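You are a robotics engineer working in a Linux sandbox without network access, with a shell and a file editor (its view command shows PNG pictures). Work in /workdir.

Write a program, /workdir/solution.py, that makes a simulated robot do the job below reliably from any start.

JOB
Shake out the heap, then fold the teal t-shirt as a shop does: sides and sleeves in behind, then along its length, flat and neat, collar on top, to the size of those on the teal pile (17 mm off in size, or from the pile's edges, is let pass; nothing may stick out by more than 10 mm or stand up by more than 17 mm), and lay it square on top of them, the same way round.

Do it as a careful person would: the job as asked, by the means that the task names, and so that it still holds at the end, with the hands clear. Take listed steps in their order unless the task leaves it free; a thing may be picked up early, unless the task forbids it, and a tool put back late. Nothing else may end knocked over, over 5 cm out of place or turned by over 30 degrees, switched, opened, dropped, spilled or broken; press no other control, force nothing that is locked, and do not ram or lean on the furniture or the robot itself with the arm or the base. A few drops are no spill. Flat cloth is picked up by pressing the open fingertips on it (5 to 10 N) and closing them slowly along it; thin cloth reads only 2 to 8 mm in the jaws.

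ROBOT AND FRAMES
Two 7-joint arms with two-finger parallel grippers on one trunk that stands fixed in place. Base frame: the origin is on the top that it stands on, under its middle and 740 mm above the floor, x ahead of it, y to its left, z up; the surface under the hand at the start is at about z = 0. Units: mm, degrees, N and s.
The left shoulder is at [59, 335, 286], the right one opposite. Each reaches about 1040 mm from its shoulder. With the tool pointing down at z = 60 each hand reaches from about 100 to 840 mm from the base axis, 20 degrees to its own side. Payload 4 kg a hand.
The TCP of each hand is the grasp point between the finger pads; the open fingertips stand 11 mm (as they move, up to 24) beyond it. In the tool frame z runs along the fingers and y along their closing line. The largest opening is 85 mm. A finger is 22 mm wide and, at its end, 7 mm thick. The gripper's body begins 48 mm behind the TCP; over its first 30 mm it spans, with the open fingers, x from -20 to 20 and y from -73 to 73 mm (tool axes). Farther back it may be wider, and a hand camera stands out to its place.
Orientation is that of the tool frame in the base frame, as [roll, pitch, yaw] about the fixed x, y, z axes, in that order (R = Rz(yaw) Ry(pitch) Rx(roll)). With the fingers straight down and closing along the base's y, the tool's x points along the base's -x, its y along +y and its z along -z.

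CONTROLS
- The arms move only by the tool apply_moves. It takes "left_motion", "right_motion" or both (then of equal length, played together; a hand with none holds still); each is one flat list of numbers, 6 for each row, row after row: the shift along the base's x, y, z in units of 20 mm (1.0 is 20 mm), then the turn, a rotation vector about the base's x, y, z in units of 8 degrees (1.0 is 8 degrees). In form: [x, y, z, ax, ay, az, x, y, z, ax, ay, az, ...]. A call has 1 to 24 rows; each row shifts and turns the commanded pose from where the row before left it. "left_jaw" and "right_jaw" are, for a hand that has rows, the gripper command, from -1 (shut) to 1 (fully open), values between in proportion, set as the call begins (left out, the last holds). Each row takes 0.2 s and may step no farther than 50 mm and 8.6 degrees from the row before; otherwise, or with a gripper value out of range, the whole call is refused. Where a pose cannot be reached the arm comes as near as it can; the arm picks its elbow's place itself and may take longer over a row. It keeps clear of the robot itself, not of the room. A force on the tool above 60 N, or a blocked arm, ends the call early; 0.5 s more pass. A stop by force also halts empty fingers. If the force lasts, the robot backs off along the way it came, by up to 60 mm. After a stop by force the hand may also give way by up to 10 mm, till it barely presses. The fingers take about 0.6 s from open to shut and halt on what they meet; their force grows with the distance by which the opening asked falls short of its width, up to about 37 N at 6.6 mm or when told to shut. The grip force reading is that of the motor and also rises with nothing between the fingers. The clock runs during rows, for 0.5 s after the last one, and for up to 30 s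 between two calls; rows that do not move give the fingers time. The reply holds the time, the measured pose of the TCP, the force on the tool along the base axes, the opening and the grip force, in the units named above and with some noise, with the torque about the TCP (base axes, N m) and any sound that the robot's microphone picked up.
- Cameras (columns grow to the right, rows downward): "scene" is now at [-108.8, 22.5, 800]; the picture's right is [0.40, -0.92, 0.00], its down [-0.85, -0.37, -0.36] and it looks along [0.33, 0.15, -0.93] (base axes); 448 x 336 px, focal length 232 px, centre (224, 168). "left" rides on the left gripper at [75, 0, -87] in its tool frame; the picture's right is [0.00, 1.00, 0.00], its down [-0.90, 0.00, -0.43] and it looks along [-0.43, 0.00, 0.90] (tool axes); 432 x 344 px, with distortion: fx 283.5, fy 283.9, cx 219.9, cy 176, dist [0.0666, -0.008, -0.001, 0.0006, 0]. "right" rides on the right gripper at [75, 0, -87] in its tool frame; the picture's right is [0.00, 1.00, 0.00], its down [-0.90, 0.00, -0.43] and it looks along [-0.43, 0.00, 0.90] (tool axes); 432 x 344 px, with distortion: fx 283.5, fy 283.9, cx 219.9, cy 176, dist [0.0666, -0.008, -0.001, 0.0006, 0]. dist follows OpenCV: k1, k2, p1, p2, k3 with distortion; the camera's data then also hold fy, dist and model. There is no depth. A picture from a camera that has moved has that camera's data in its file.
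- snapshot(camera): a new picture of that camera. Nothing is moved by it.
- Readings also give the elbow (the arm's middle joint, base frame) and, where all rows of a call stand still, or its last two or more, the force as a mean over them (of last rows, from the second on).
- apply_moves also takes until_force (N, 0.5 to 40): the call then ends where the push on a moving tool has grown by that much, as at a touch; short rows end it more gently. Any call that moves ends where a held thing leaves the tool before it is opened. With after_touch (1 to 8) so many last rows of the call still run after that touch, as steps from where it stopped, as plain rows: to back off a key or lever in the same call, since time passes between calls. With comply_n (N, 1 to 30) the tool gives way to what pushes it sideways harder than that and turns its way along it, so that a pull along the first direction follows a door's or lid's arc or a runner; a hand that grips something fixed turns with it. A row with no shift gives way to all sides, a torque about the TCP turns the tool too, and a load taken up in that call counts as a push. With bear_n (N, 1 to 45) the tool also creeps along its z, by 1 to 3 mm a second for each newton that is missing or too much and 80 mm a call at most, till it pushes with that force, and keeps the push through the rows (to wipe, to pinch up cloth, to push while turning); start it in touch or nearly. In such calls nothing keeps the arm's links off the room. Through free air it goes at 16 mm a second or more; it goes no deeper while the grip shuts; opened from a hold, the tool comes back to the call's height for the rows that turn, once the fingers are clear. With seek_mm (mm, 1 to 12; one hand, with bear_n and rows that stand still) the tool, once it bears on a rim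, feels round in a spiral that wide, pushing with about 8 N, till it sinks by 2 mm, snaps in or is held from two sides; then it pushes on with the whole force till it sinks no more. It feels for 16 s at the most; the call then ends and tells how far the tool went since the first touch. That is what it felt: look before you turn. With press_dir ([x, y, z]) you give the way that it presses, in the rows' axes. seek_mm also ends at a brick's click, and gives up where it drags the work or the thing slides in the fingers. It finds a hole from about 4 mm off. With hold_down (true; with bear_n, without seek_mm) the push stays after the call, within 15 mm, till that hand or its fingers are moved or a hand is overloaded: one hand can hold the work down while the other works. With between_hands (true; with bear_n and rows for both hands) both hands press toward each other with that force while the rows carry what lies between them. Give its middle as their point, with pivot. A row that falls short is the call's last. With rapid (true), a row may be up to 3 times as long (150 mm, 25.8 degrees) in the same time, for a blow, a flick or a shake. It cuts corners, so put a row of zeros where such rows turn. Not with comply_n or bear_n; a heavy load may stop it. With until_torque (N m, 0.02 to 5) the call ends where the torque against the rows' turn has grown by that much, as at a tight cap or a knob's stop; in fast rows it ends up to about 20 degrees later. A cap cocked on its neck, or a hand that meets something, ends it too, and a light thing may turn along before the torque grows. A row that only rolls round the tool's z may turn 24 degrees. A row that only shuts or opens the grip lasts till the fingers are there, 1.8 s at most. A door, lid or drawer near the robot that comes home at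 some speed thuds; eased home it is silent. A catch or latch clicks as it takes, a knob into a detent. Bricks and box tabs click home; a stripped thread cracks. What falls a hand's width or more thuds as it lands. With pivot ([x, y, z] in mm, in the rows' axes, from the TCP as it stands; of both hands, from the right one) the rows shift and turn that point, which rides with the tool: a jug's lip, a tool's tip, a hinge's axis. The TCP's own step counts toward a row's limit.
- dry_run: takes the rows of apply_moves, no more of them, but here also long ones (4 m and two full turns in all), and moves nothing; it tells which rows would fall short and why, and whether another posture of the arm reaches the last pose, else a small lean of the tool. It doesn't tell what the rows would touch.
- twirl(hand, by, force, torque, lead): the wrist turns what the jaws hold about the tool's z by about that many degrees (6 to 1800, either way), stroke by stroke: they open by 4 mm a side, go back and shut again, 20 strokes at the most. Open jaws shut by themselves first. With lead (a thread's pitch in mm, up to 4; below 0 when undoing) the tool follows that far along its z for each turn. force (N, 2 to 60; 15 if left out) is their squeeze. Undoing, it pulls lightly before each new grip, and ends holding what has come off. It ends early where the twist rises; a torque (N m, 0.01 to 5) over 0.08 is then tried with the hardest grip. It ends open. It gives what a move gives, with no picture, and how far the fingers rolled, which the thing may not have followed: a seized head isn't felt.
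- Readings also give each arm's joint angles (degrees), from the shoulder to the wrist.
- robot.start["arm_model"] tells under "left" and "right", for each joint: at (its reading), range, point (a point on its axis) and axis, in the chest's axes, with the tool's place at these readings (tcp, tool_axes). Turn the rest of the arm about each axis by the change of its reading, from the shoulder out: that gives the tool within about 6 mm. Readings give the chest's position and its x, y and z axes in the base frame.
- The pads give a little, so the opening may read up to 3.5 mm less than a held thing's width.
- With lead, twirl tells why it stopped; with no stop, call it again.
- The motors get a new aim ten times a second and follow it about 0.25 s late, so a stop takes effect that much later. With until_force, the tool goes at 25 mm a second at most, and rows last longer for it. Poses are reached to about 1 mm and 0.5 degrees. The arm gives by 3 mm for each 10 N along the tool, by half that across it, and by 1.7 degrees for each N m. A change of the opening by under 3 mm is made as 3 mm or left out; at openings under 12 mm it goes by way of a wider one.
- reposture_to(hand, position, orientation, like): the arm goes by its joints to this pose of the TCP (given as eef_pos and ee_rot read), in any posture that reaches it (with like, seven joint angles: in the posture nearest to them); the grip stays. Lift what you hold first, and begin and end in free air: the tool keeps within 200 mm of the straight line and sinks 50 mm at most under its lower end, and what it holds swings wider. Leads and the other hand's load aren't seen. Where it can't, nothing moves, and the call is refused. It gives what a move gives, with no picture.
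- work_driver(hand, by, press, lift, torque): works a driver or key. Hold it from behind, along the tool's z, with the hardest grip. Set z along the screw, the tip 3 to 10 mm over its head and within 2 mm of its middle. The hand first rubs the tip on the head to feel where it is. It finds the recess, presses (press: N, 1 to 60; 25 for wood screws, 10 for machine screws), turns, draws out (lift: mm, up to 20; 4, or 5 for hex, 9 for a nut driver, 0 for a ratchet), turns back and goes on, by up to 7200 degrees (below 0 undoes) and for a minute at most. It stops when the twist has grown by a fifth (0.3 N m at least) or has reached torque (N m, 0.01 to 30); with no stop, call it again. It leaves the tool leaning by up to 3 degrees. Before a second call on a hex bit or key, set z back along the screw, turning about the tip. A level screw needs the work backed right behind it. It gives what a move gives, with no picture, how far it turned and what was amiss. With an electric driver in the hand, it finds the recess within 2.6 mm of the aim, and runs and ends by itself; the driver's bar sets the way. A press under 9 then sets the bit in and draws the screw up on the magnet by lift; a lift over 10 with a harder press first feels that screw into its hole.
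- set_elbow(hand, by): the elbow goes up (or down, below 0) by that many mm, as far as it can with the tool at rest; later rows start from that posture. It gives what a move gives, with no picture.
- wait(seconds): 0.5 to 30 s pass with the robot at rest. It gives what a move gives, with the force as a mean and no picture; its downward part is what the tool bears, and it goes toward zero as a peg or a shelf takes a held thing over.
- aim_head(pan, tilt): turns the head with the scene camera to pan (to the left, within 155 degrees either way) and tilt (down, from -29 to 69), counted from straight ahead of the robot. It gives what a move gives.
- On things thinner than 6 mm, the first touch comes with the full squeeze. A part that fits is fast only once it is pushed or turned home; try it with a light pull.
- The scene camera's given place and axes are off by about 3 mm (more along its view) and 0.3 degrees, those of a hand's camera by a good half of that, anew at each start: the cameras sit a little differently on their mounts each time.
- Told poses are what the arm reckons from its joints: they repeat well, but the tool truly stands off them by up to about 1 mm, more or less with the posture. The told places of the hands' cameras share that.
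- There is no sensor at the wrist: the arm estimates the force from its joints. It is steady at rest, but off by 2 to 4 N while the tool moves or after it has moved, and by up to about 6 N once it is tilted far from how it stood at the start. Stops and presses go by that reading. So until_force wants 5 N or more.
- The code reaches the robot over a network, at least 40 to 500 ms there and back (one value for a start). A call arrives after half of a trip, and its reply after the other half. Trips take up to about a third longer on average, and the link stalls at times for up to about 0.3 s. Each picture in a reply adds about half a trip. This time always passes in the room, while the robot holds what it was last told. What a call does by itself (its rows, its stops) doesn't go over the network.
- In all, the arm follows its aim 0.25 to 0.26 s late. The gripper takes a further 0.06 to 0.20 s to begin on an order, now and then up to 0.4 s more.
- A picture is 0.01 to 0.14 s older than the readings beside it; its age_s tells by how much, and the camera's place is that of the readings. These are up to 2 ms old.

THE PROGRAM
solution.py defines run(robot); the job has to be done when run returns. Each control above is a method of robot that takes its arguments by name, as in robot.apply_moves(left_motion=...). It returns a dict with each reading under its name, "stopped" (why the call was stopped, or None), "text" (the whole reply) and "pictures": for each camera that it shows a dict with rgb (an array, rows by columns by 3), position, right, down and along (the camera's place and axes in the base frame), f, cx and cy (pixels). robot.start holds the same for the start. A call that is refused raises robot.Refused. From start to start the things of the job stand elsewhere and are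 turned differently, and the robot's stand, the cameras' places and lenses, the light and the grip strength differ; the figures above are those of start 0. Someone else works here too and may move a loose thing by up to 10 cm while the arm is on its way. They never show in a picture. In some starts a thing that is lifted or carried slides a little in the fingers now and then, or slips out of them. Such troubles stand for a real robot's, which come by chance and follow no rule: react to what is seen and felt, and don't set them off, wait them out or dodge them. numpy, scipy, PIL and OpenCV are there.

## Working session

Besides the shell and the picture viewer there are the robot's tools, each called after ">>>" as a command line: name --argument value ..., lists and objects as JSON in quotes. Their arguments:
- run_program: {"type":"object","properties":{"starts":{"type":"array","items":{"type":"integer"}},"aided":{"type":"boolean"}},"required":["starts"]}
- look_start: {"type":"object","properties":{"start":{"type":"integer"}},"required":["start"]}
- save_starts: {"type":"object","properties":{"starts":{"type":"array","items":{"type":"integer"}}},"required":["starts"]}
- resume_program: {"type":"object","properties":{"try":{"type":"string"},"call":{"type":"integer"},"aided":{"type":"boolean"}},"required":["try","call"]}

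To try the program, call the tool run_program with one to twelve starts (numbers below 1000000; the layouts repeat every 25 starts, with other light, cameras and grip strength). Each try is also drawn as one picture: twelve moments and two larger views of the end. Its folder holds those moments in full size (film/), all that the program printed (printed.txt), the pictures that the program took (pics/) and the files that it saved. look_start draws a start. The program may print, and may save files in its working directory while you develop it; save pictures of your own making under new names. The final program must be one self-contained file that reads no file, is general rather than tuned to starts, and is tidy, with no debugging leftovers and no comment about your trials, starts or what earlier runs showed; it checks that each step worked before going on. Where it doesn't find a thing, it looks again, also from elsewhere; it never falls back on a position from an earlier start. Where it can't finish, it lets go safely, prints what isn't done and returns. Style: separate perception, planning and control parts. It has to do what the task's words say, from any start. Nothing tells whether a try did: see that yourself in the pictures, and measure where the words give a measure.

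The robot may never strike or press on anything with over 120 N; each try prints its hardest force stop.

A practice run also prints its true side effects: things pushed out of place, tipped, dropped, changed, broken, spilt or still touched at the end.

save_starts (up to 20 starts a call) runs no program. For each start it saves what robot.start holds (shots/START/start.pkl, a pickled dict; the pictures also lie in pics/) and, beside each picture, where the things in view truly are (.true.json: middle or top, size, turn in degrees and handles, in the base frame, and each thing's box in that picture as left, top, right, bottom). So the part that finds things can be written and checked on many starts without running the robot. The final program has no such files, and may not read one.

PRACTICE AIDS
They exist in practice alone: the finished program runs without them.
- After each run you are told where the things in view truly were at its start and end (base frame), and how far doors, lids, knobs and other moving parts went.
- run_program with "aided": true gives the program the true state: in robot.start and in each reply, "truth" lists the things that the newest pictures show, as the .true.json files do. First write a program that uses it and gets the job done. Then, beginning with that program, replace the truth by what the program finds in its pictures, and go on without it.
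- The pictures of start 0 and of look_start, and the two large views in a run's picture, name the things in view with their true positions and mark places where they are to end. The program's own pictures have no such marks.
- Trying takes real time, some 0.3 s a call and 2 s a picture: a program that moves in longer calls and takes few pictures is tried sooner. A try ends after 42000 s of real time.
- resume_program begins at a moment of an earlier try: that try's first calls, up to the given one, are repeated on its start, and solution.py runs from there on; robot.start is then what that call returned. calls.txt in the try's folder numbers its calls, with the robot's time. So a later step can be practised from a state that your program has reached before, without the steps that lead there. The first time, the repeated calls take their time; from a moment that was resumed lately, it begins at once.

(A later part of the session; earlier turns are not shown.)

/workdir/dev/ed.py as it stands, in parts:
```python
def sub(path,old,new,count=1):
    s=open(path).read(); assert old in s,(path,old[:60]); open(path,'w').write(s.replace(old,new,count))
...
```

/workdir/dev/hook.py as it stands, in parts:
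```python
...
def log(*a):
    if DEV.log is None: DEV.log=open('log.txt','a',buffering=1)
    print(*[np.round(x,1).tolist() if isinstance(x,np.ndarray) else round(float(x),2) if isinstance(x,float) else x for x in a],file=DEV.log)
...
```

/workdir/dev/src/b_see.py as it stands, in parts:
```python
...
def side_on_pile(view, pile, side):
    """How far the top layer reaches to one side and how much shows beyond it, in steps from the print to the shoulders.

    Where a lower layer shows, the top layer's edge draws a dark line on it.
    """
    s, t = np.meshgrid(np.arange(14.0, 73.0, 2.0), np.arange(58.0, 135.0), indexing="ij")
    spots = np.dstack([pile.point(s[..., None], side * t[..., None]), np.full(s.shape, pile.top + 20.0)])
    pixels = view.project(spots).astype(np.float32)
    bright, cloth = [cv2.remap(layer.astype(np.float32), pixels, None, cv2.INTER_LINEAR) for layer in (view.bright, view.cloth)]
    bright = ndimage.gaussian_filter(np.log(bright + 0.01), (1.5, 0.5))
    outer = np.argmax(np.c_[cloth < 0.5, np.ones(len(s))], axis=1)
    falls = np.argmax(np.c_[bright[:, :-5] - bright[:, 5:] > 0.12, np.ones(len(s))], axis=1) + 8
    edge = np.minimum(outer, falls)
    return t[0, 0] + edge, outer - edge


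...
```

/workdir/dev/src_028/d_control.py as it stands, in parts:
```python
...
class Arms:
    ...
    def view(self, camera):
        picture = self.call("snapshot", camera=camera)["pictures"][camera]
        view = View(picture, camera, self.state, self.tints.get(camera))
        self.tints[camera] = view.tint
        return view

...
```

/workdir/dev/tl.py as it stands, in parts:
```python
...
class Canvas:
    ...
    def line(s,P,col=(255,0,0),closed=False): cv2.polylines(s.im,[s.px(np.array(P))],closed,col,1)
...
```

View /tmp/m.png

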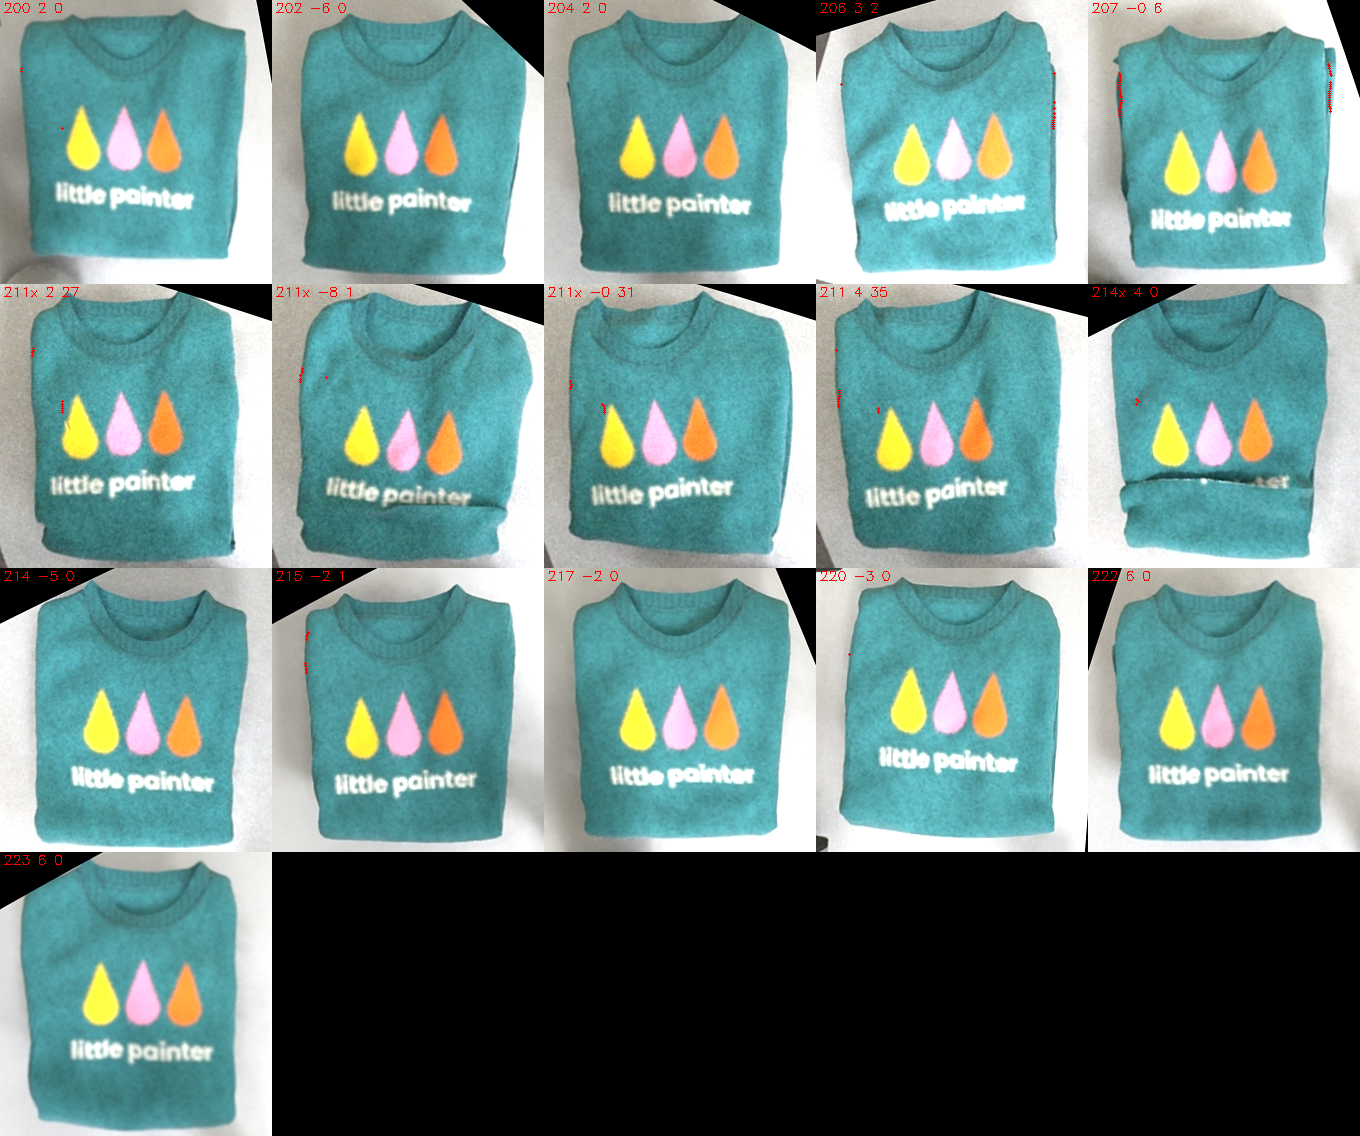

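```bash
cd /workdir; sed -n 1,140p dev/src/b_see.py; cat dev/u8.py; cat dev/ed.py
```

```text
# --------------------------------------------------------------------------
# Perception
# --------------------------------------------------------------------------

CELL = 2.0
MAP_ORIGIN = np.array([-60.0, -720.0])
MAP_SHAPE = (390, 770)
MAP_XY = MAP_ORIGIN + CELL * np.stack(np.indices(MAP_SHAPE), axis=-1)
TEAL_ON_TABLE = 0.22
TEAL_ON_GREEN = 0.34


def disc(radius):
    size = 2 * int(round(radius / CELL)) + 1
    return cv2.getStructuringElement(cv2.MORPH_ELLIPSE, (size, size))


def grown(mask, by):
    operation = cv2.dilate if by > 0 else cv2.erode
    return operation(mask.astype(np.uint8), disc(abs(by))) > 0


def cells(xy):
    index = np.round((np.asarray(xy) - MAP_ORIGIN) / CELL).astype(int)
    return tuple(np.clip(index[..., k], 0, MAP_SHAPE[k] - 1) for k in (0, 1))


def area_of(mask):
    return float(mask.sum()) * CELL ** 2


def polygon_mask(corners):
    mask = np.zeros(MAP_SHAPE, np.uint8)
    cv2.fillPoly(mask, [np.round((np.asarray(corners) - MAP_ORIGIN) / CELL).astype(np.int32)[:, ::-1]], 1)
    return mask > 0


def mirrored(mask, through, across):
    return mask[cells(MAP_XY - 2 * ((MAP_XY - through) @ across)[..., None] * across)]


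def largest_part(mask):
    labels, count = ndimage.label(mask)
    if count == 0:
        return mask
    return labels == 1 + np.argmax(np.bincount(labels.ravel())[1:])


def tip_length(opening):
    """How far the fingertips stand beyond the TCP."""
    link = 57.0
    return 24.0 - 0.93 * (link - np.sqrt(link ** 2 - (opening / 2.0 - 5.0) ** 2))


def table_tint(pixels):
    """The colour in which a camera shows the table, which has the most blue of all large things."""
    low, high = np.percentile(pixels[:, 2], (72, 92))
    table = pixels[(pixels[:, 2] >= low) & (pixels[:, 2] <= high)]
    return np.median(table / table[:, 1:2], axis=0)


def table_white(pixels, tint):
    """The table's colour and brightness in one picture."""
    table = pixels[(abs(pixels / pixels[:, 1:2] - tint).max(axis=1) < 0.08) & (pixels[:, 1] > 60)]
    if len(table) < 200:
        return tint * 1.5 * np.median(pixels[:, 1])
    blue = table[:, 2] / table[:, 1]
    table = table[blue > np.percentile(blue, 75) - 0.05]
    return np.median(table[table[:, 1] >= np.median(table[:, 1])], axis=0)


class View:
    """One picture, white-balanced on the table, with the robot masked out. Without a tint it has to show much table."""

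    def __init__(self, picture, camera, state, tint=None):
        self.place = np.array(picture["position"], float)
        self.axes = np.array([picture["right"], picture["down"], picture["along"]], float)
        self.lens = np.array([[picture["f"], 0, picture["cx"] - 0.5],
                              [0, picture.get("fy", picture["f"]), picture["cy"] - 0.5], [0, 0, 1]])
        self.distortion = np.array(picture.get("dist", np.zeros(5)), float)
        self.camera = camera
        raw = np.asarray(picture["rgb"], np.float32)
        self.hidden = self.robot_mask(raw.shape[:2], state)
        pixels = cv2.blur(raw, (5, 5))[~self.hidden][::5] + 1.0
        self.tint = table_tint(pixels) if tint is None else tint
        self.rgb = raw / table_white(pixels, self.tint)
        red, green, blue = np.moveaxis(cv2.GaussianBlur(self.rgb, (0, 0), 0.7), -1, 0)
        green = green + 0.02
        self.teal = (blue - red) / green
        self.red, self.blue, self.bright = red / green, blue / green, green
        self.cloth = self.with_print(self.teal_pixels())

    def teal_pixels(self):
        """Next to the green mat the colour has to be clearer than next to the grey table."""
        smooth = cv2.blur(self.teal, (5, 5))
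        green = (smooth > 0.08) & (smooth < 0.27) & (cv2.blur(self.blue, (5, 5)) < 0.935) & (self.bright > 0.2)
        green = ndimage.binary_dilation(ndimage.binary_opening(green, np.ones((7, 7))), iterations=6)
        teal = (self.teal > np.where(green, TEAL_ON_GREEN, TEAL_ON_TABLE)) & ~self.hidden
        return teal & ndimage.binary_dilation(ndimage.binary_opening(smooth > TEAL_ON_GREEN), iterations=4)

    def with_print(self, teal):
        """Adds to the teal the patches of print that lie in it or on its edge."""
        printed = (self.bright > 0.2) & ((self.red > 1.3) | (self.blue < 0.6) | (self.red > 1.15) & (self.blue > 0.95))
        patches, count = ndimage.label(ndimage.binary_dilation(printed & ~self.hidden, iterations=3))
        cloth = teal.copy()
        for label, box in enumerate(ndimage.find_objects(patches), 1):
            box = tuple(slice(max(side.start - 3, 0), side.stop + 3) for side in box)
            patch = patches[box] == label
            rim = ndimage.binary_dilation(patch, iterations=2) & ~patch & ~self.hidden[box]
            if rim.any() and teal[box][rim].mean() > 0.45:
                cloth[box] |= ndimage.binary_erosion(patch, iterations=2)
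        cloth = cv2.morphologyEx(cloth.astype(np.uint8), cv2.MORPH_CLOSE, np.ones((3, 3), np.uint8))
        return ndimage.binary_fill_holes(cloth)

    def project(self, points):
        x, y, depth = np.moveaxis((np.asarray(points, float) - self.place) @ self.axes.T, -1, 0)
        ahead = depth > 5.0
        x, y = x / np.maximum(depth, 5.0), y / np.maximum(depth, 5.0)
        k1, k2, p1, p2, k3 = self.distortion
        r2 = np.minimum(x * x + y * y, 3.0)
        scale = 1 + r2 * (k1 + r2 * (k2 + r2 * k3))
        u = x * scale + 2 * p1 * x * y + p2 * (r2 + 2 * x * x)
        v = y * scale + 2 * p2 * x * y + p1 * (r2 + 2 * y * y)
        pixels = np.stack([u, v], axis=-1) * self.lens.diagonal()[:2] + self.lens[:2, 2]
        return np.where(ahead[..., None], np.clip(pixels, -3000, 3000), -3000.0)

    def rays(self, pixels):
        flat = cv2.undistortPoints(np.array(pixels, float).reshape(-1, 1, 2), self.lens, self.distortion)[:, 0]
        return np.c_[flat, np.ones(len(flat))] @ self.axes

    def at_height(self, pixels, z):
        rays = self.rays(pixels)
        return self.place[:2] + rays[:, :2] * (z - self.place[2]) / rays[:, 2:]

    def robot_mask(self, shape, state):
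        mask = np.zeros(shape, np.uint8)
        links = [([0, 0, 0], [0, 0, 10], 52), ([0, 0, 0], [-10, 0, 330], 46), ([-10, 0, 330], [-100, 0, 650], 28)]
        for hand in HANDS:
exec(open('/workdir/dev/u1.py').read())
E=[]
for n,v,P in pickle.load(open('/tmp/ends.pkl','rb')):
    w=View.__new__(View); w.__dict__=v; E.append((n,w,Oblong(**P)))
def profile(view,pile,side):
    s, t = np.meshgrid(np.arange(-80.0, 81.0, 2.0), np.arange(58.0, 135.0), indexing="ij")
    spots = np.dstack([pile.point(s[..., None], side * t[..., None]), np.full(s.shape, pile.top + 20.0)])
    pixels = view.project(spots).astype(np.float32)
    bright, cloth = [cv2.remap(layer.astype(np.float32), pixels, None, cv2.INTER_LINEAR) for layer in (view.bright, view.cloth)]
    bright = ndimage.gaussian_filter(np.log(bright + 0.01), (1.5, 0.5))
    outer = np.argmax(np.c_[cloth < 0.5, np.ones(len(s))], axis=1)
    falls = np.argmax(np.c_[bright[:, :-5] - bright[:, 5:] > 0.12, np.ones(len(s))], axis=1) + 8
    return s[:,0],58+np.minimum(outer,falls),58+outer
if __name__=='__main__':
  ims=[]
  for n,v,P in E:
    mm=.9; s,t=np.meshgrid(np.arange(125,-125,-mm),np.arange(122,-122,-mm),indexing='ij')
    px=v.project(np.dstack([P.point(s[...,None],t[...,None]),np.full(s.shape,P.top+20)])).astype(np.float32)
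    im=np.clip(cv2.remap(v.rgb.astype(np.float32),px,None,cv2.INTER_CUBIC)*300,0,255).astype(np.uint8); r=[]
    for side in(1,-1):
        S,e,o=profile(v,P,side); m=ndimage.median_filter(o-e,11,mode='nearest'); r.append('%d@%d'%(m.max(),S[m.argmax()]))
        for a,b,c in zip(S,e,o):
            if c>b: cv2.circle(im,(int((122-side*b)/mm),int((125-a)/mm)),0,(255,0,0),-1)
    cv2.putText(im,n+' '+' '.join(r),(3,12),0,.45,(255,0,0),1); print(n,r,end=' | ')
    if n in os.environ.get('S','').split(): ims.append(im)
  if ims: sheet(ims,5)
def sub(path,old,new,count=1):
    s=open(path).read(); assert old in s,(path,old[:60]); open(path,'w').write(s.replace(old,new,count))
def between(path,a,b,new):
    s=open(path).read(); i=s.index(a); j=s.index(b,i) if b else len(s); open(path,'w').write(s[:i]+new+s[j:])
A,B,C,D,E=['/workdir/dev/src/'+n+'.py' for n in ('a_head','b_see','c_plan','d_control','e_job')]; H='/workdir/dev/hook.py'
```

```bash
cd /workdir; cat dev/src/e_job.py
```

```text
MOST_TRIES = 6
PATIENCE = 2200.0


class Job:
    """The steps of the job, each followed by a look at what it has done."""

    def __init__(self, robot):
        self.arms = Arms(robot)
        self.room = None
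        self.line = 0.0
        self.shirt = None
        self.prints = []
        self.misses = 0
        self.last_try = False
        self.faults = []
        self.undone = "the shirt is not shaken out, folded or on the pile"

    def do(self):
        views = self.survey()
        for tries in range(1, MOST_TRIES + 1):
            self.last_try = tries == MOST_TRIES or self.arms.state["time"] > PATIENCE
            try:
                return self.attempt(views or self.look_round())
            except Setback as trouble:
                if self.last_try:
                    raise
                print(f"Beginning again: {trouble}.")
                self.undone = "the shirt is not spread, folded or on the pile"
                self.let_go()
                views = None

    def attempt(self, views):
        flat = self.spread(views)
        self.undone = "the shirt is not folded or on the pile"
        up = self.fold(flat)
        self.undone = "the folded shirt is not on the pile"
        self.stack(up)
        self.undone = "the shirt does not lie neat and square on the pile"
        self.finish()
        if self.faults:
            raise Setback("; ".join(self.faults))

    def check(self, off, allowed, what):
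        """A fault ends the try. In the last try it is only noted, so that the shirt still gets to the pile."""
        if abs(off) > allowed:
            fault = f"{what} by {abs(off):.0f} mm"
            if not self.last_try:
                raise Setback(fault)
            self.faults.append(fault)

    def insist(self, step, *arguments, look=None):
        """Does a step that begins with a pinch; after a new look if the pinch has missed."""
        self.misses = 0
        while True:
            try:
                return step(*arguments)
            except Missed:
                self.misses += 1
                if self.misses > 2:
                    raise
                (look or self.look_at_work)()

    # Looking

    def look(self, places, height, **options):
        for hand in HANDS:
            if hand not in places:
                self.arms.rest(hand)
        return self.arms.look_from(camera_poses(places, height, self.room, **options))

    def look_round(self):
        for hand in HANDS:
            self.arms.straighten(hand)
        return [view for left, right in (((380, 250), (380, -280)), ((300, 560), (330, 20)))
                for view in self.look({"left": left, "right": right}, 560)]

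    def look_down_on(self, line):
        return self.look({hand: (360.0, line + SIDE[hand] * 110) for hand in HANDS}, 500,
                         yaws={hand: SIDE[hand] * 90.0 for hand in HANDS})

    def survey(self):
        views = self.look_round()
        self.room = Room(self.find_wall(views), clutter(views), self.find_pile(views))
        self.room.pile.top = self.feel_pile()
        self.look_at_pile()
        self.line = work_line(self.room)
        return views

    def find_wall(self, views):
        wall = wall_distance(views) or wall_distance(self.look_down_on(0.0)) or wall_distance(self.look_down_on(-140.0))
        if not wall:
            raise Setback("the far end of the table is not to be seen")
        return wall

    def find_pile(self, views):
        for place in ((170, 640), (200, 150), (450, 650), (450, -200), None):
            prints = [(distance(view.place[:2], xy), xy) for view in views for drops in view.print_drops()
                      for xy in view.at_height(drops[1:2], 50.0)]
            if prints:
                return self.measure_pile(min(prints, key=lambda found: found[0])[1], views)
            if place:
                views = self.look({"left" if place[1] > 200 else "right": place}, 520)
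        raise Setback("the pile is not to be seen")

    def measure_pile(self, near, earlier):
        over = self.look({"left": near}, 440, towards=near)
        views = over + earlier
        for aside in ((130, 0), (60, 120), (60, -120)):
            views += self.look({"left": near + aside}, 440, towards=near)
            drops = raised_print(views)
            if drops is not None:
                return pile_in(over[0], drops)
        raise Setback("the pile cannot be measured")

    def feel_pile(self):
        """The pile's height, which a touch tells better than the pictures."""
        pile = self.room.pile
        start = self.touch(Pinch(pile.point(-30.0, 0.0), pile.up, 0.0, z=pile.top + 18.0), 40.0, 40.0)
        lower = start[2] - self.arms.position("left")[2] - 18.0
        self.arms.go({"left": shifted(start, z=60.0)}, holding=False)
        return pile.top - lower if lower < 15.0 else pile.top

    def look_at_pile(self):
        """Measures the pile's place anew, in case it has been moved."""
        for aside in ((0, 0), (0, 0), (90, 0), (60, 90)):
            before = self.room.pile
            view, = self.look({"left": before.middle + aside}, 440, towards=before.middle)
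            drops = print_near(view, before.middle, before.top)
            if drops is not None:
                self.room.pile = pile_in(view, drops)
                if distance(before.middle, self.room.pile.middle) < 25.0:
                    return
        raise Setback("the pile is no longer to be seen")

    def find_heap(self, views=None):
        """Looks at the shirt from several sides; tells whether it lies on the table."""
        def footprint(views):
            return loose_teal(teal_footprint([beside_pile(view, self.room.pile) for view in views])[0], self.room)

        self.shirt = footprint(views or self.look_round())
        if area_of(self.shirt) < 7000.0:
            return False
        middle = MAP_XY[self.shirt].mean(axis=0)
        hand = "right" if middle[0] < 330 and middle[1] < 330 or middle[1] < 0 else "left"
        self.shirt = footprint([view for aside in ((100, -70), (110, 90), (-30, 80), (-30, -100))
                                for view in self.look({hand: middle + aside}, 440, towards=middle)])
        return True

    def look_at_work(self, z=4.0):
        views = self.look_down_on(self.line)
        teal, _ = teal_from_above([beside_pile(view, self.room.pile) for view in views], z)
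        self.shirt, self.prints = loose_teal(teal, self.room), prints_in(views)
        return views

    # Taking and letting go

    def pinch(self, poses, opening, over=90.0, least=0.8):
        """Takes up cloth at these poses, in which the open fingertips would touch what it lies on."""
        arms, room = self.arms, self.room
        arms.travel(reaching({hand: shifted(p, z=over + 110.0) for hand, p in poses.items()}, room, opening), opening)
        for hand in poses:
            arms.straighten(hand)
        if not self.misses and has_moved(self.shirt, [arms.view(hand) for hand in poses]):
            raise Missed("the shirt has been moved")
        arms.travel(reaching({hand: shifted(p, z=over) for hand, p in poses.items()}, room, opening))
        empty = poses
        for _ in range(2):
            arms.press(empty)
            arms.set_jaws(empty, 0.0)
            empty = {hand: p for hand, p in empty.items() if arms.width(hand) < least}
            if not empty:
                return
            arms.set_jaws(empty, opening + 10.0, rows=2)
        self.release(poses, opening)
        raise Missed("a pinch came up empty")

    def carry(self, wanted, **options):
        self.arms.go(ways_through(wanted, self.room), **options)
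        self.arms.check_hold(wanted)

    def release(self, hands, opening, away=((0.0, 0.0, 0.0), (0.0, 0.0, 105.0))):
        """Opens the jaws and draws the fingers out of the cloth, and from there on by these shifts."""
        arms = self.arms
        arms.set_jaws(hands, opening, rows=2)
        wanted = {hand: [np.r_[along_fingers(arms.aim[hand], -43.0) + step, arms.aim[hand][3:]] for step in away] for hand in hands}
        with suppress(Setback):
            arms.go(ways_through(wanted, self.room, opening), holding=False)

    def let_go(self):
        """Puts down on the work line whatever the hands hold, and takes them away."""
        arms = self.arms
        shut = [hand for hand in HANDS if arms.jaws.get(hand) == 0.0]
        if shut:
            middle = np.mean([arms.aim[hand][:3] for hand in shut], axis=0)
            if middle[2] > 90.0 and any(map(arms.holds, shut)):
                steps = [(*middle[:2], 400.0), (500.0, self.line, 400.0), (480.0, self.line, 330.0), (270.0, self.line, 70.0)]
                with suppress(Setback):
                    arms.go(ways_through({hand: [arms.aim[hand] + np.r_[step - middle, 0, 0, 0] for step in steps] for hand in shut},
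                                         self.room))
            self.release(shut, HEAP_OPENING)
        arms.rest_both()

    def approach(self, hand, p, opening):
        """Brings one hand over this pose, with the other out of its way."""
        self.arms.rest(OTHER[hand])
        self.arms.travel(reaching({hand: shifted(p, z=150.0)}, self.room, opening), opening)
        self.arms.straighten(hand)

    def touch(self, spot, opening, depth):
        """Lowers the left hand's open fingertips from this spot till they bear; gives the pose at which they began."""
        start = pinch_poses({"left": spot}, opening, self.room)[0]["left"]
        self.approach("left", start, opening)
        self.arms.feel("left", start, depth, force=5.0)
        return start

    def pat(self, hand, spots, closing, z, yaw=None, opening=50.0, depth=0.0):
        """Presses the open fingertips down to this height at each spot; with a depth, to where they first feel the cloth."""
        arms, poses = self.arms, []
        for spot in spots:
            poses.append(pinch_poses({hand: Pinch(spot, closing, 0.5, z=z, yaw=yaw)}, opening, self.room)[0][hand])
            yaw = poses[-1][3]
        self.approach(hand, poses[0], opening)
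        lower = arms.feel(hand, poses[0], depth) if depth else 0.0
        way = [shifted(p, z=dz - lower) for p in poses for dz in (55.0, 14.0, 0.0, 0.0, 45.0)]
        arms.go({hand: way + [shifted(way[-1], z=60.0)]}, holding=False, step=48.0)

    # Shaking out

    def spread(self, views):
        """Shakes the shirt out till it lies flat on its front, with its hem to the wall."""
        lay = self.insist(self.open_heap, Lay(np.zeros(2)), look=self.find_heap) if self.find_heap(views) else self.take_off_pile()
        for _ in range(14):
            views = self.look_at_work()
            flat = None if self.prints else flat_in(self.shirt)
            if flat and roughness_in(views, flat) < 0.023 + 0.006 * max(lay.times_by_hem, 1):
                return flat
            hem = lay.hem(self.shirt, self.prints, self.room.pile)
            by_hem = hem and (flat or hem.front_up or lay.times_by_hem < 2)
            lay = self.insist(self.spread_by_hem if by_hem else self.open_heap, lay)
        raise Setback("the shirt does not come to lie flat")

    def hang(self, way, ahead, z):
        """Lifts what the hands hold and brings it over a lane that runs this way."""
        lane = lane_for(self.arms.aim, self.line, way)
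        top = lane.through((ahead, z))
        up = {hand: shifted(p, z=90.0) for hand, p in self.arms.aim.items()}
        self.carry({hand: [up[hand], (up[hand] + top[hand][0]) / 2] + top[hand] for hand in HANDS})
        return lane

    def draw_taut(self, lane, ahead, z, most, ease):
        """Moves the hands apart till the cloth between them pulls; gives the lane of that width, less the ease."""
        arms = self.arms
        arms.move(ways_through(replace(lane, half=most).through((ahead, z)), self.room), step=20.0, until_force=6.0)
        arms.check_hold(HANDS)
        return replace(lane, half=distance(arms.position("left"), arms.position("right")) / 2 - ease)

    def shake(self, lane, ahead, z):
        top = ways_through(lane.through((ahead, z + 50.0)), self.room)
        self.arms.go({hand: [shifted(p, z=dz) for dz in (0, -110, -110, 0, 0, -110, -110, -50)]
                      for hand, (p,) in top.items()}, step=140.0, rapid=True)

    def open_heap(self, lay):
        """Shakes the shirt by two far ends and draws it out over the table; by one end if it does not fall open."""
        grips = farthest_grips(self.shirt, self.room, lay.lowest)
        self.pinch(grips, HEAP_OPENING, over=140.0)
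        lane = self.draw_taut(self.hang((1.0, 0.0), 0.0, 440.0), 0.0, 440.0, 240.0, 6.0)
        if lane.half < 150.0 or lay.hands == 2 and is_bunched(self.shirt, self.room.pile):
            hand = max(HANDS, key=lambda hand: grips[hand][:2] @ lay.lowest)
            self.release([OTHER[hand]], HEAP_OPENING, [(0.0, SIDE[OTHER[hand]] * 60.0, 0.0)])
            self.arms.rest(OTHER[hand])
            return self.shake_by_one_end(hand)
        self.shake(lane, 0.0, 440.0)
        far = self.room.wall - WORK_X - 118.0
        lane = replace(lane, middle=np.array([WORK_X, work_line(self.room, lane.half + 15.0)]), half=lane.half - 15.0)
        self.carry(lane.through((far, 400), (far - 10, 330), (far - 140, 220), (far - 270, 100)), step=40)
        self.release(HANDS, HEAP_OPENING)
        return Lay(lane.way, hands=2)

    def shake_by_one_end(self, hand):
        """Lets the shirt fall open from one hand and draws it out slantwise, so that both ends can be taken."""
        here = self.arms.aim[hand]
        lane = Lane(np.array([WORK_X, self.line]), heading(-45.0 * SIDE[hand]), 0.0, {hand: here[3]})
        self.carry({hand: [shifted(here, z=max(450.0 - here[2], 0.0))] + lane.through((0.0, 550.0))[hand]})
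        self.shake(lane, 0.0, 550.0)
        self.carry(lane.through((200, 520), (200, 440), (0, 270), (-220, 70)), step=40)
        self.release([hand], HEAP_OPENING)
        return Lay(lane.way, hands=1)

    def take_off_pile(self):
        """Takes back a shirt that has not come to lie on the pile as it should."""
        arms, pile = self.arms, self.room.pile
        self.touch(Pinch(pile.point(60.0, 55.0), pile.up, 0.2, z=pile.top + 56.0), HEAP_OPENING, 56.0)
        arms.set_jaws(["left"], 0.0)
        if not arms.holds("left"):
            self.release(["left"], HEAP_OPENING)
            raise Setback("the shirt is neither on the table nor on the pile")
        return self.shake_by_one_end("left")

    def spread_by_hem(self, lay):
        """Shakes the shirt by the corners of its hem and draws it out flat on its front.

        If the hands would have to cross for that, it is only turned sideways, front up.
        """
        hem = lay.hem(self.shirt, self.prints, self.room.pile)
        if not hem:
            return lay
        sideways = (-1 if hem.front_up else 1) * hem.out[0] < -0.4
        self.pinch(pinch_poses(hem_pinches(hem, hem.front_up != sideways), 28.0, self.room)[0], 28.0)
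        if sideways:
            left_is_nearer = self.arms.aim["left"][0] < self.arms.aim["right"][0]
            lane = self.hang((0.0, 1.0 if left_is_nearer else -1.0), -60.0, 480.0)
            self.carry(lane.through((-140, 425), (-10, 230), (125, 55), (145, 32)), step=40)
        else:
            lane = self.hang((1.0, 0.0), -50.0, 530.0)
            lane = self.draw_taut(lane, -50.0, 530.0, lane.half + 30.0, 3.0)
            self.shake(lane, -50.0, 530.0)
            far = self.room.wall - WORK_X - 92.0
            self.carry(lane.through((-130, 495), (-205, 462), (-220, 425), (-130, 335), (20, 180), (far - 30, 55), (far, 32)), step=40)
        self.release(HANDS, 36.0)
        return Lay(-lane.way, 2, lay.times_by_hem + 1, sideways)

    # Folding

    def fold(self, flat):
        """Folds both sides in and then the hem up; tells which way the collar points."""
        pile = self.room.pile
        wanted = side_crease(pile)
        first = side_of("left", flat.up)

        self.insist(self.fold_side, flat, "left", wanted - 4.0)
        self.look_at_work(5.0)
        flat = flat.followed(self.shirt, -first)
        over = flat.edge_line(first, 30.0, flat.length - 70.0) - wanted
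        self.check(over(flat.length / 2), 22.0, "the first side's crease is off")

        self.insist(self.fold_side, flat, "right", lambda s: wanted(s) - 2.0 - np.clip(over(s), -8.0, 8.0))
        self.look_at_work(8.0)
        strip = spread_in(self.shirt, flat.up)
        left, right = strip.chest()
        self.check((left - right).max() - pile.width - 5.0, 15.0, "the width is off")
        for hand in HANDS:
            spots = [(s, wanted(s) - 10.0) for s in (42, 140, 240)] + [(335, 66), (310, 30)]
            self.pat(hand, [strip.point(s, side_of(hand, strip.up) * t) for s, t in spots], strip.up, 9.0, SIDE[hand] * 270.0)

        self.look_at_work(8.0)
        self.insist(lambda: self.turn_over(length_fold(spread_in(self.shirt, strip.up), pile.length - 6.0), 30.0))
        self.look_at_work(12.0)
        folded = folded_in(self.shirt, strip.up)
        self.check(folded.length + 2.0 - pile.length, 15.0, "the length is off")
        self.check(sticking_out(self.shirt, folded), 12.0, "a part sticks out")
        self.pat("right", [folded.point(*spot) for spot in ((55, -45), (55, 45), (15, 45), (15, -45))], left_of(folded.up), 15.0, -180.0)
        return folded.up

    def fold_side(self, flat, hand, crease):
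        if self.misses:
            flat = spread_in(self.shirt, flat.up) if hand == "left" else flat.followed(self.shirt, side_of(hand, flat.up))
        self.turn_over(side_fold(flat, hand, crease), 32.0)

    def turn_over(self, parts, opening):
        """If a hand loses the flap on the way, the other takes it back."""
        arms = self.arms
        self.pinch(pinch_poses({hand: part.pinch for hand, part in parts.items()}, opening, self.room)[0], opening)
        ways = ways_through({hand: part.way_from(arms.aim[hand]) for hand, part in parts.items()}, self.room)
        try:
            arms.go(ways, step=35)
        except Setback as trouble:
            arms.move({hand: way[arms.off(ways).argmin()::-1] for hand, way in ways.items()}, step=35)
            self.release(parts, opening)
            raise Missed(trouble)
        self.release(parts, 26.0)

    # Stacking

    def stack(self, up):
        self.look_at_pile()
        self.look_at_work(12.0)
        self.insist(self.lay_on_pile, up)

    def lay_on_pile(self, up):
        """Takes the folded shirt, which lies on its front, by its foot and turns it over on to the pile."""
        arms, room, folded = self.arms, self.room, folded_in(self.shirt, up)
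        grips, _ = pinch_poses(foot_pinches(folded, self.shirt, 12.0 + 4.0 * self.misses), 50.0, room)
        bites = {hand: folded.local(along_fingers(p, BITE)[:2]) * [1, -1] + [16.0, 0.0] for hand, p in grips.items()}
        laying = laying_ways(room.pile, folded.length, bites, room)
        lifting = {hand: [shifted(p, along * folded.up, z) for along, z in ((20, 55), (60, 120), (130, 200), (130, 295))]
                   for hand, p in grips.items()}
        lifting = ways_through(lifting, room)
        across = ways_through(swing({hand: lifting[hand][-1] for hand in HANDS}, {hand: laying[hand][0] for hand in HANDS}), room)

        self.pinch(grips, 50.0, least=3.5)
        arms.go({hand: lifting[hand] + across[hand] + laying[hand][:1] for hand in HANDS}, step=40)
        arms.check_hold(HANDS)
        arms.go({hand: way[1:] for hand, way in laying.items()}, step=25)
        arms.check_hold(HANDS)
        self.release(HANDS, 34.0, [np.r_[ahead * room.pile.up, z] for ahead, z in ((-8, 0), (20, 60), (60, 130))])
        arms.move({hand: laying[hand][:1] + across[hand][::-1] for hand in HANDS}, step=80.0, rapid=True)

    def finish(self):
        """Squares the shirt up on the pile, pats it flat and looks how it lies."""
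        pile = self.room.pile
        views = [self.view_of_pile(aside) for aside in ((110, -70), (200, 0), (110, 70), (0, 0))]
        drops = raised_print(views)
        if drops is None or drops[:, 2].mean() < pile.top + 9.0:
            raise Setback("its print is not on top")
        off, _ = misfit(views[-1], pile)
        for worth in (5.0, 7.0):
            if abs(off) >= worth:
                self.slide(off)
                off, _ = misfit(self.view_of_pile(), pile)
        spots = [(15, 45), (55, 45), (55, -45), (15, -45), (-35, -45), (-85, -45), (-85, 45), (-35, 45)]
        with suppress(Setback):
            self.pat("left", [pile.point(*spot) for spot in spots], left_of(pile.up), pile.top + 32.0, opening=44.0, depth=28.0)
        view = self.view_of_pile()
        shirt, (off, showing) = on_pile(view, pile), misfit(view, pile)
        self.check(off, 11.0, "it lies aside")
        self.check(sticking_out(shirt, pile), 20.0, "it hangs over")
        self.check(oversize(shirt, pile), 25.0, "it is too large")
        self.check(showing, 7.0, "a lower layer shows")
        self.arms.rest_both()

    def view_of_pile(self, aside=(0.0, 0.0)):
        middle = self.room.pile.middle
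        return self.look({"left": middle + aside}, 400, towards=middle)[0]

    def slide(self, off):
        """Presses on the shirt on the pile and slides its shoulders this far to the right."""
        arms, pile = self.arms, self.room.pile
        self.touch(Pinch(pile.point(30.0, 0.0), pile.up, 0.5, z=pile.top + 32.0), 80.0, 36.0)
        end = squared(arms.aim["left"], pile, off)
        arms.move({"left": [end, end]}, step=5.0)
        arms.go({"left": shifted(arms.aim["left"], z=90.0)}, holding=False)


def run(robot):
    job = Job(robot)
    try:
        job.do()
    except (Setback, robot.Refused) as trouble:
        print(f"Not done: {job.undone} ({trouble}).")
        try:
            job.let_go()
        except (Setback, robot.Refused) as trouble:
            print(f"The hands could not be taken clear ({trouble}).")
    else:
        print("Done: the shirt lies folded on the pile.")
```

```bash
cd /workdir; cp -r dev/src dev/src_030; cat > /tmp/p.py <<'EOF'
exec(open('/workdir/dev/ed.py').read())
sub(B,'''    Where a lower layer shows, the top layer's edge draws a dark line on it.
''','''    Where a lower layer shows, the top layer's edge draws a dark line on it. The rim of the print is no such line.
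''')
sub(B,'''    bright, cloth = [cv2.remap(layer.astype(np.float32), pixels, None, cv2.INTER_LINEAR) for layer in (view.bright, view.cloth)]
    bright = ndimage.gaussian_filter(np.log(bright + 0.01), (1.5, 0.5))
    outer = np.argmax(np.c_[cloth < 0.5, np.ones(len(s))], axis=1)
    falls = np.argmax(np.c_[bright[:, :-5] - bright[:, 5:] > 0.12, np.ones(len(s))], axis=1) + 8
''','''    printed = ndimage.binary_dilation(view.cloth & (view.teal < 0.0), iterations=7)
    bright, cloth, printed = [cv2.remap(layer.astype(np.float32), pixels, None, cv2.INTER_LINEAR)
                              for layer in (view.bright, view.cloth, printed)]
    bright = ndimage.gaussian_filter(np.log(bright + 0.01), (1.5, 0.5))
    outer = np.argmax(np.c_[cloth < 0.5, np.ones(len(s))], axis=1)
    lines = (bright[:, :-5] - bright[:, 5:] > 0.12) & (printed[:, :-5] < 0.5)
    falls = np.argmax(np.c_[lines, np.ones(len(s))], axis=1) + 8
''')
EOF
python3 dev/u7.py > /tmp/before.txt; python3 /tmp/p.py; cat dev/build.sh; cat dev/tl.py | head -20; cat dev/u1.py | head -30
```

```text
#!/bin/bash
cd /workdir; if [ -n "$1" ]; then cat dev/src/*.py dev/hook.py "$@" > solution.py; else cat dev/src/*.py > solution.py; fi; python3 -c "import solution" && date
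import sys,glob,pickle,json,time
src=''.join(open(f).read() for f in sorted(glob.glob('/workdir/dev/src/*.py')))
exec(compile(src,'src','exec'))
from PIL import Image,ImageDraw
np.set_printoptions(precision=1,suppress=True,linewidth=160)
import functools
@functools.lru_cache(None)
def tints_of(run):
    T={}
    for f in sorted(glob.glob(f'/workdir/runs/{run}/snap_*.pkl'))[:2]:
        D=pickle.load(open(f,'rb'))
        if D.get('cam') and f.endswith(D['cam']+'.pkl'): T[D['cam']]=View(D['pic'],D['cam'],D['state']).tint
    return T
def load(run,sel=None):
    fs=sorted(glob.glob(f'/workdir/runs/{run}/snap_*.pkl'))
    tints=tints_of(run)
    if sel is not None: fs=[fs[i] for i in sel]
    out=[]
    for f in fs:
        D=pickle.load(open(f,'rb')); v=View(D['pic'],D.get('cam') or f.split('_')[-1][:-4],D['state'],tints.get(D.get('cam'))); v.truth=D['truth']; v.state=D['state']; v.name=f.split('/')[-1][5:-4]; out.append(v)
"""Helpers for clean runs (pics only)."""
exec(open("/workdir/dev/w1.py").read().split("if __name__")[0])
def own_mask(self,shape,state):
    m=np.zeros(shape,np.uint8); op=state
    inner,tip=op/2-2,tip_length(op)+2
    outline=[(13,inner,tip),(13,inner+12,tip),(20,inner+26,tip-38),(13,inner,tip-42),(21,inner+36,-48),(21,inner-8,-48)]
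    cam=np.array([[0,1,0],[-.902,0,-.431],[-.431,0,.902]]); R=self.axes.T@cam; tcp=self.place-R@CAMERA_ON_TOOL
    for side in(-1,1):
        c=np.array([(s*x,side*y,z) for x,y,z in outline for s in(-1,1)])
        cv2.fillConvexPoly(m,cv2.convexHull(self.project(tcp+c@R.T).astype(np.int32)),1)
    return m>0
View.robot_mask=own_mask
def pics(run): return sorted([f[:-5] for f in glob.glob(f'/workdir/runs/{run}/pics/*.json') if 'scene' not in f and 'true' not in f and not f.split('/')[-1].startswith('000')],key=lambda f:int(f.split('/')[-1].split('_')[0]))
@functools.lru_cache(None)
def tint(run,cam): return raw([f for f in pics(run) if f.endswith(cam)][0],None).tint
def raw(f,t):
    p=json.load(open(f+'.json')); p['rgb']=np.array(Image.open(f+'.png').convert('RGB')); v=View(p,f.split('_')[-1],85.,t); v.name=f.split('/')[-1]; return v
def pic(run,f): return raw(f,tint(run,f.split('_')[-1]))
```

```bash
cd /workdir; sed -i 's/view.cloth & (view.teal < 0.0), iterations=7/view.cloth \& (view.teal < -0.25), iterations=7/' dev/src/b_see.py; grep -n "printed = ndimage" dev/src/b_see.py; python3 dev/u7.py > /tmp/after.txt; paste <(cut -c1-200 /tmp/after.txt) <(awk '{print "   was",$(NF-1),$NF}' /tmp/before.txt)
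```

```text
366:    printed = ndimage.binary_dilation(view.cloth & (view.teal < -0.25), iterations=7)
 150 pile 220x180 | ext 238x199 | own 235x191 turn -5.2 | out t  2.9  2.7 s -0.0  1.2 | over 13 misfit  -5.0  0.0	   was -5.0 0.0
 151 pile 219x178 | ext 237x187 | own 234x179 turn  3.3 | out t  2.4  1.7 s  0.7  2.7 | over 12 misfit   7.5  0.0	   was 7.5 0.0
 152 pile 218x176 | ext 233x193 | own 232x179 turn  1.4 | out t  8.0  8.2 s -0.3  0.7 | over 14 misfit   2.5  9.0	   was 2.5 9.0
 153 pile 221x179 | ext 233x187 | own 234x183 turn  1.0 | out t  2.0  2.2 s  1.0  0.2 | over 8 misfit   4.5  0.0	   was 4.5 0.0
 154 pile 219x178 | ext 222x195 | own 223x181 turn  1.0 | out t  8.5  6.1 s  0.5 -0.6 | over 15 misfit   1.2  8.0	   was 1.2 8.0
 156 pile 219x179 | ext 238x188 | own 236x182 turn  2.9 | out t  3.3  4.0 s  1.1  0.4 | over 12 misfit   3.5  0.0	   was 3.5 0.0
 157 pile 220x179 | ext 235x196 | own 234x188 turn -1.4 | out t  2.8  5.9 s  2.5 -0.1 | over 11 misfit  -2.5  0.0	   was -2.5 0.0
 159 pile 219x178 | ext 229x193 | own 226x183 turn -0.7 | out t  7.1  2.7 s  1.7  0.7 | over 8 misfit  -3.0  3.0	   was -3.0 3.0
 160 pile 217x177 | ext 224x186 | own 222x179 turn -2.4 | out t  5.6  1.2 s  2.5  0.9 | over 7 misfit  -2.5  0.0	   was -2.5 0.0
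 161 pile 219x178 | ext 232x198 | own 230x184 turn  0.0 | out t  9.3  5.2 s  1.8 -0.2 | over 12 misfit  -0.7  4.0	   was -0.7 4.0
 163 pile 218x178 | ext 229x187 | own 224x181 turn  1.9 | out t  2.6  2.6 s  3.7  1.2 | over 9 misfit   6.0  0.0	   was 6.0 0.0
 164 pile 220x179 | ext 226x200 | own 224x189 turn -1.2 | out t  3.3  8.2 s  1.8  0.4 | over 13 misfit   6.0  4.0	   was 6.0 4.0
  15 pile 221x179 | ext 236x192 | own 234x186 turn -2.4 | out t  4.5  1.9 s  0.1 -0.1 | over 10 misfit  -3.8  2.0	   was -3.8 2.0
  16 pile 219x180 | ext 237x187 | own 237x181 turn -0.5 | out t  1.9  4.3 s -0.8  0.2 | over 9 misfit  -4.5  0.0	   was -4.5 0.0
  17 pile 222x179 | ext 239x196 | own 238x192 turn -3.8 | out t  1.0  2.3 s  3.0  0.1 | over 11 misfit  -4.5  2.0	   was -4.5 2.0
  18 pile 218x178 | ext 231x194 | own 228x181 turn  0.7 | out t  5.7  7.9 s  2.3  0.4 | over 11 misfit  -3.0  3.0	   was -3.0 3.0
  19 pile 220x180 | ext 232x199 | own 232x189 turn -1.0 | out t  6.9  3.6 s  1.8 -0.6 | over 9 misfit   1.0  1.0	   was 1.0 1.0
  20 pile 220x179 | ext 227x196 | own 226x188 turn -0.5 | out t  4.5  3.9 s  1.2  0.4 | over 9 misfit  -0.5  3.0	   was -0.5 3.0
  21 pile 218x178 | ext 235x196 | own 228x189 turn -2.1 | out t  2.5  4.7 s  3.9  3.0 | over 16 misfit  -6.5  1.0	   was -6.5 1.0
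  22 pile 220x179 | ext 230x188 | own 227x182 turn  2.9 | out t  4.5  0.7 s  3.5  0.5 | over 6 misfit   0.5  5.0	   was 0.5 5.0
  23 pile 216x177 | ext 232x188 | own 228x181 turn  2.4 | out t  3.9  1.6 s  2.4  0.6 | over 8 misfit  -0.5  1.0	   was -0.5 1.0
  24 pile 220x179 | ext 224x189 | own 223x185 turn  1.0 | out t  3.9  0.2 s  2.6 -0.4 | over 7 misfit   0.5  1.0	   was 0.5 1.0
 40x pile 218x179 | ext 229x202 | own 224x188 turn  2.4 | out t  9.3  5.6 s  2.6 -0.5 | over 19 misfit  -5.7 17.0	   was -5.7 17.0
  40 pile 218x178 | ext 231x182 | own 229x181 turn  0.7 | out t  0.5  0.5 s  2.4 -0.1 | over 12 misfit   1.2  2.0	   was 1.2 2.0
  41 pile 221x179 | ext 231x193 | own 231x181 turn -1.4 | out t  8.6  4.1 s  0.6 -0.4 | over 8 misfit  -2.3  2.0	   was -2.3 2.0
  42 pile 219x178 | ext 240x193 | own 238x179 turn -0.5 | out t 10.1  4.1 s  0.7  2.6 | over 12 misfit  -1.3  9.0	   was -1.3 9.0
  43 pile 219x179 | ext 232x197 | own 231x190 turn -0.5 | out t  4.1  3.3 s  1.8  0.1 | over 10 misfit  -1.5  0.0	   was -1.5 0.0
  44 pile 218x178 | ext 227x194 | own 226x179 turn  0.7 | out t  8.4  6.4 s -0.3  1.5 | over 8 misfit   1.0  0.0	   was 1.0 0.0
  45 pile 221x181 | ext 233x208 | own 231x199 turn -1.4 | out t  7.5  0.6 s -0.6  2.7 | over 14 misfit  -4.5  7.0	   was -4.5 7.0
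  46 pile 222x180 | ext 236x185 | own 236x180 turn -2.4 | out t  2.3  1.3 s -0.4  0.6 | over 8 misfit  -3.0  0.0	   was -3.0 0.0
 47x pile 219x178 | ext 229x194 | own 229x178 turn  2.6 | out t  9.0  8.2 s  2.0  0.5 | over 14 misfit  -5.3 14.0	   was -5.3 14.0
  47 pile 218x178 | ext 242x186 | own 237x182 turn  1.0 | out t  2.4  1.5 s  3.1  2.3 | over 16 misfit   6.0  1.0	   was 6.0 1.0
  48 pile 220x180 | ext 232x186 | own 231x184 turn -1.4 | out t  0.9  0.3 s -0.2  0.9 | over 6 misfit  -4.0  0.0	   was -4.0 0.0
  49 pile 218x178 | ext 224x185 | own 223x179 turn -0.5 | out t  3.3  3.2 s  1.5 -0.0 | over 7 misfit  -4.0  0.0	   was -4.0 0.0
  73 pile 220x180 | ext 232x192 | own 230x182 turn  0.0 | out t  6.0  4.5 s  1.3  1.0 | over 8 misfit  -1.8  6.0	   was -1.8 6.0
  98 pile 219x179 | ext 233x193 | own 232x186 turn  0.5 | out t  4.4  3.2 s  2.2 -1.3 | over 13 misfit   6.0  0.0	   was 6.0 0.0
 200 pile 220x178 | ext 221x201 | own 220x192 turn  0.0 | out t  4.3  5.7 s  1.5 -0.0 | over 14 misfit   2.5  0.0	   was 2.5 0.0
 202 pile 219x178 | ext 236x202 | own 235x194 turn -2.9 | out t  3.3  3.4 s  2.5  0.6 | over 16 misfit  -5.5  0.0	   was -5.5 0.0
 204 pile 220x179 | ext 234x197 | own 232x188 turn  1.0 | out t  4.9  4.2 s  2.9 -1.0 | over 10 misfit   1.5  0.0	   was 1.5 0.0
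 206 pile 221x180 | ext 233x193 | own 228x187 turn  2.9 | out t  2.1  2.2 s  1.7  0.5 | over 9 misfit   3.0  2.0	   was 3.0 2.0
 207 pile 218x178 | ext 215x196 | own 216x188 turn  0.5 | out t  3.1  5.7 s  0.8 -0.5 | over 11 misfit  -0.3  6.0	   was -0.3 6.0
211x pile 221x179 | ext 241x186 | own 241x182 turn  0.5 | out t  1.4  2.8 s -0.4  0.4 | over 10 misfit   2.5  1.0	   was 2.5 27.0
211x pile 220x180 | ext 240x210 | own 239x197 turn -5.5 | out t  3.9  6.2 s -1.2  0.8 | over 21 misfit  -8.5  1.0	   was -8.5 1.0
211x pile 220x180 | ext 235x199 | own 228x199 turn -1.2 | out t  0.0  1.1 s  4.9  1.5 | over 12 misfit  -0.5  0.0	   was -0.5 31.0
 211 pile 221x181 | ext 236x202 | own 236x196 turn  2.1 | out t  2.0  3.7 s  1.0  0.0 | over 13 misfit   3.5  1.0	   was 3.5 35.0
214x pile 220x179 | ext 247x193 | own 242x185 turn  0.0 | out t  4.1  4.3 s  4.6  0.8 | over 20 misfit   4.5  0.0	   was 4.5 0.0
 214 pile 220x179 | ext 238x190 | own 234x183 turn -3.3 | out t  2.9  3.9 s  1.8  0.1 | over 11 misfit  -5.0  0.0	   was -5.0 0.0
 215 pile 219x177 | ext 230x188 | own 226x180 turn  0.2 | out t  5.2  3.2 s  4.2 -0.6 | over 7 misfit  -2.0  1.0	   was -2.0 1.0
 217 pile 222x180 | ext 232x193 | own 229x185 turn -0.7 | out t  4.5  4.7 s  3.5  0.3 | over 8 misfit  -1.5  0.0	   was -1.5 0.0
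 220 pile 220x178 | ext 230x197 | own 229x192 turn -3.1 | out t  0.5  0.7 s  0.8  0.6 | over 11 misfit  -3.0  0.0	   was -3.0 0.0
 222 pile 218x178 | ext 232x187 | own 230x183 turn  0.7 | out t  2.1  2.4 s  1.9 -0.3 | over 10 misfit   5.5  0.0	   was 5.5 0.0
 223 pile 219x177 | ext 242x193 | own 242x189 turn  1.7 | out t  3.1  2.0 s  1.5  0.0 | over 14 misfit   6.5  0.0	   was 6.5 0.0
```

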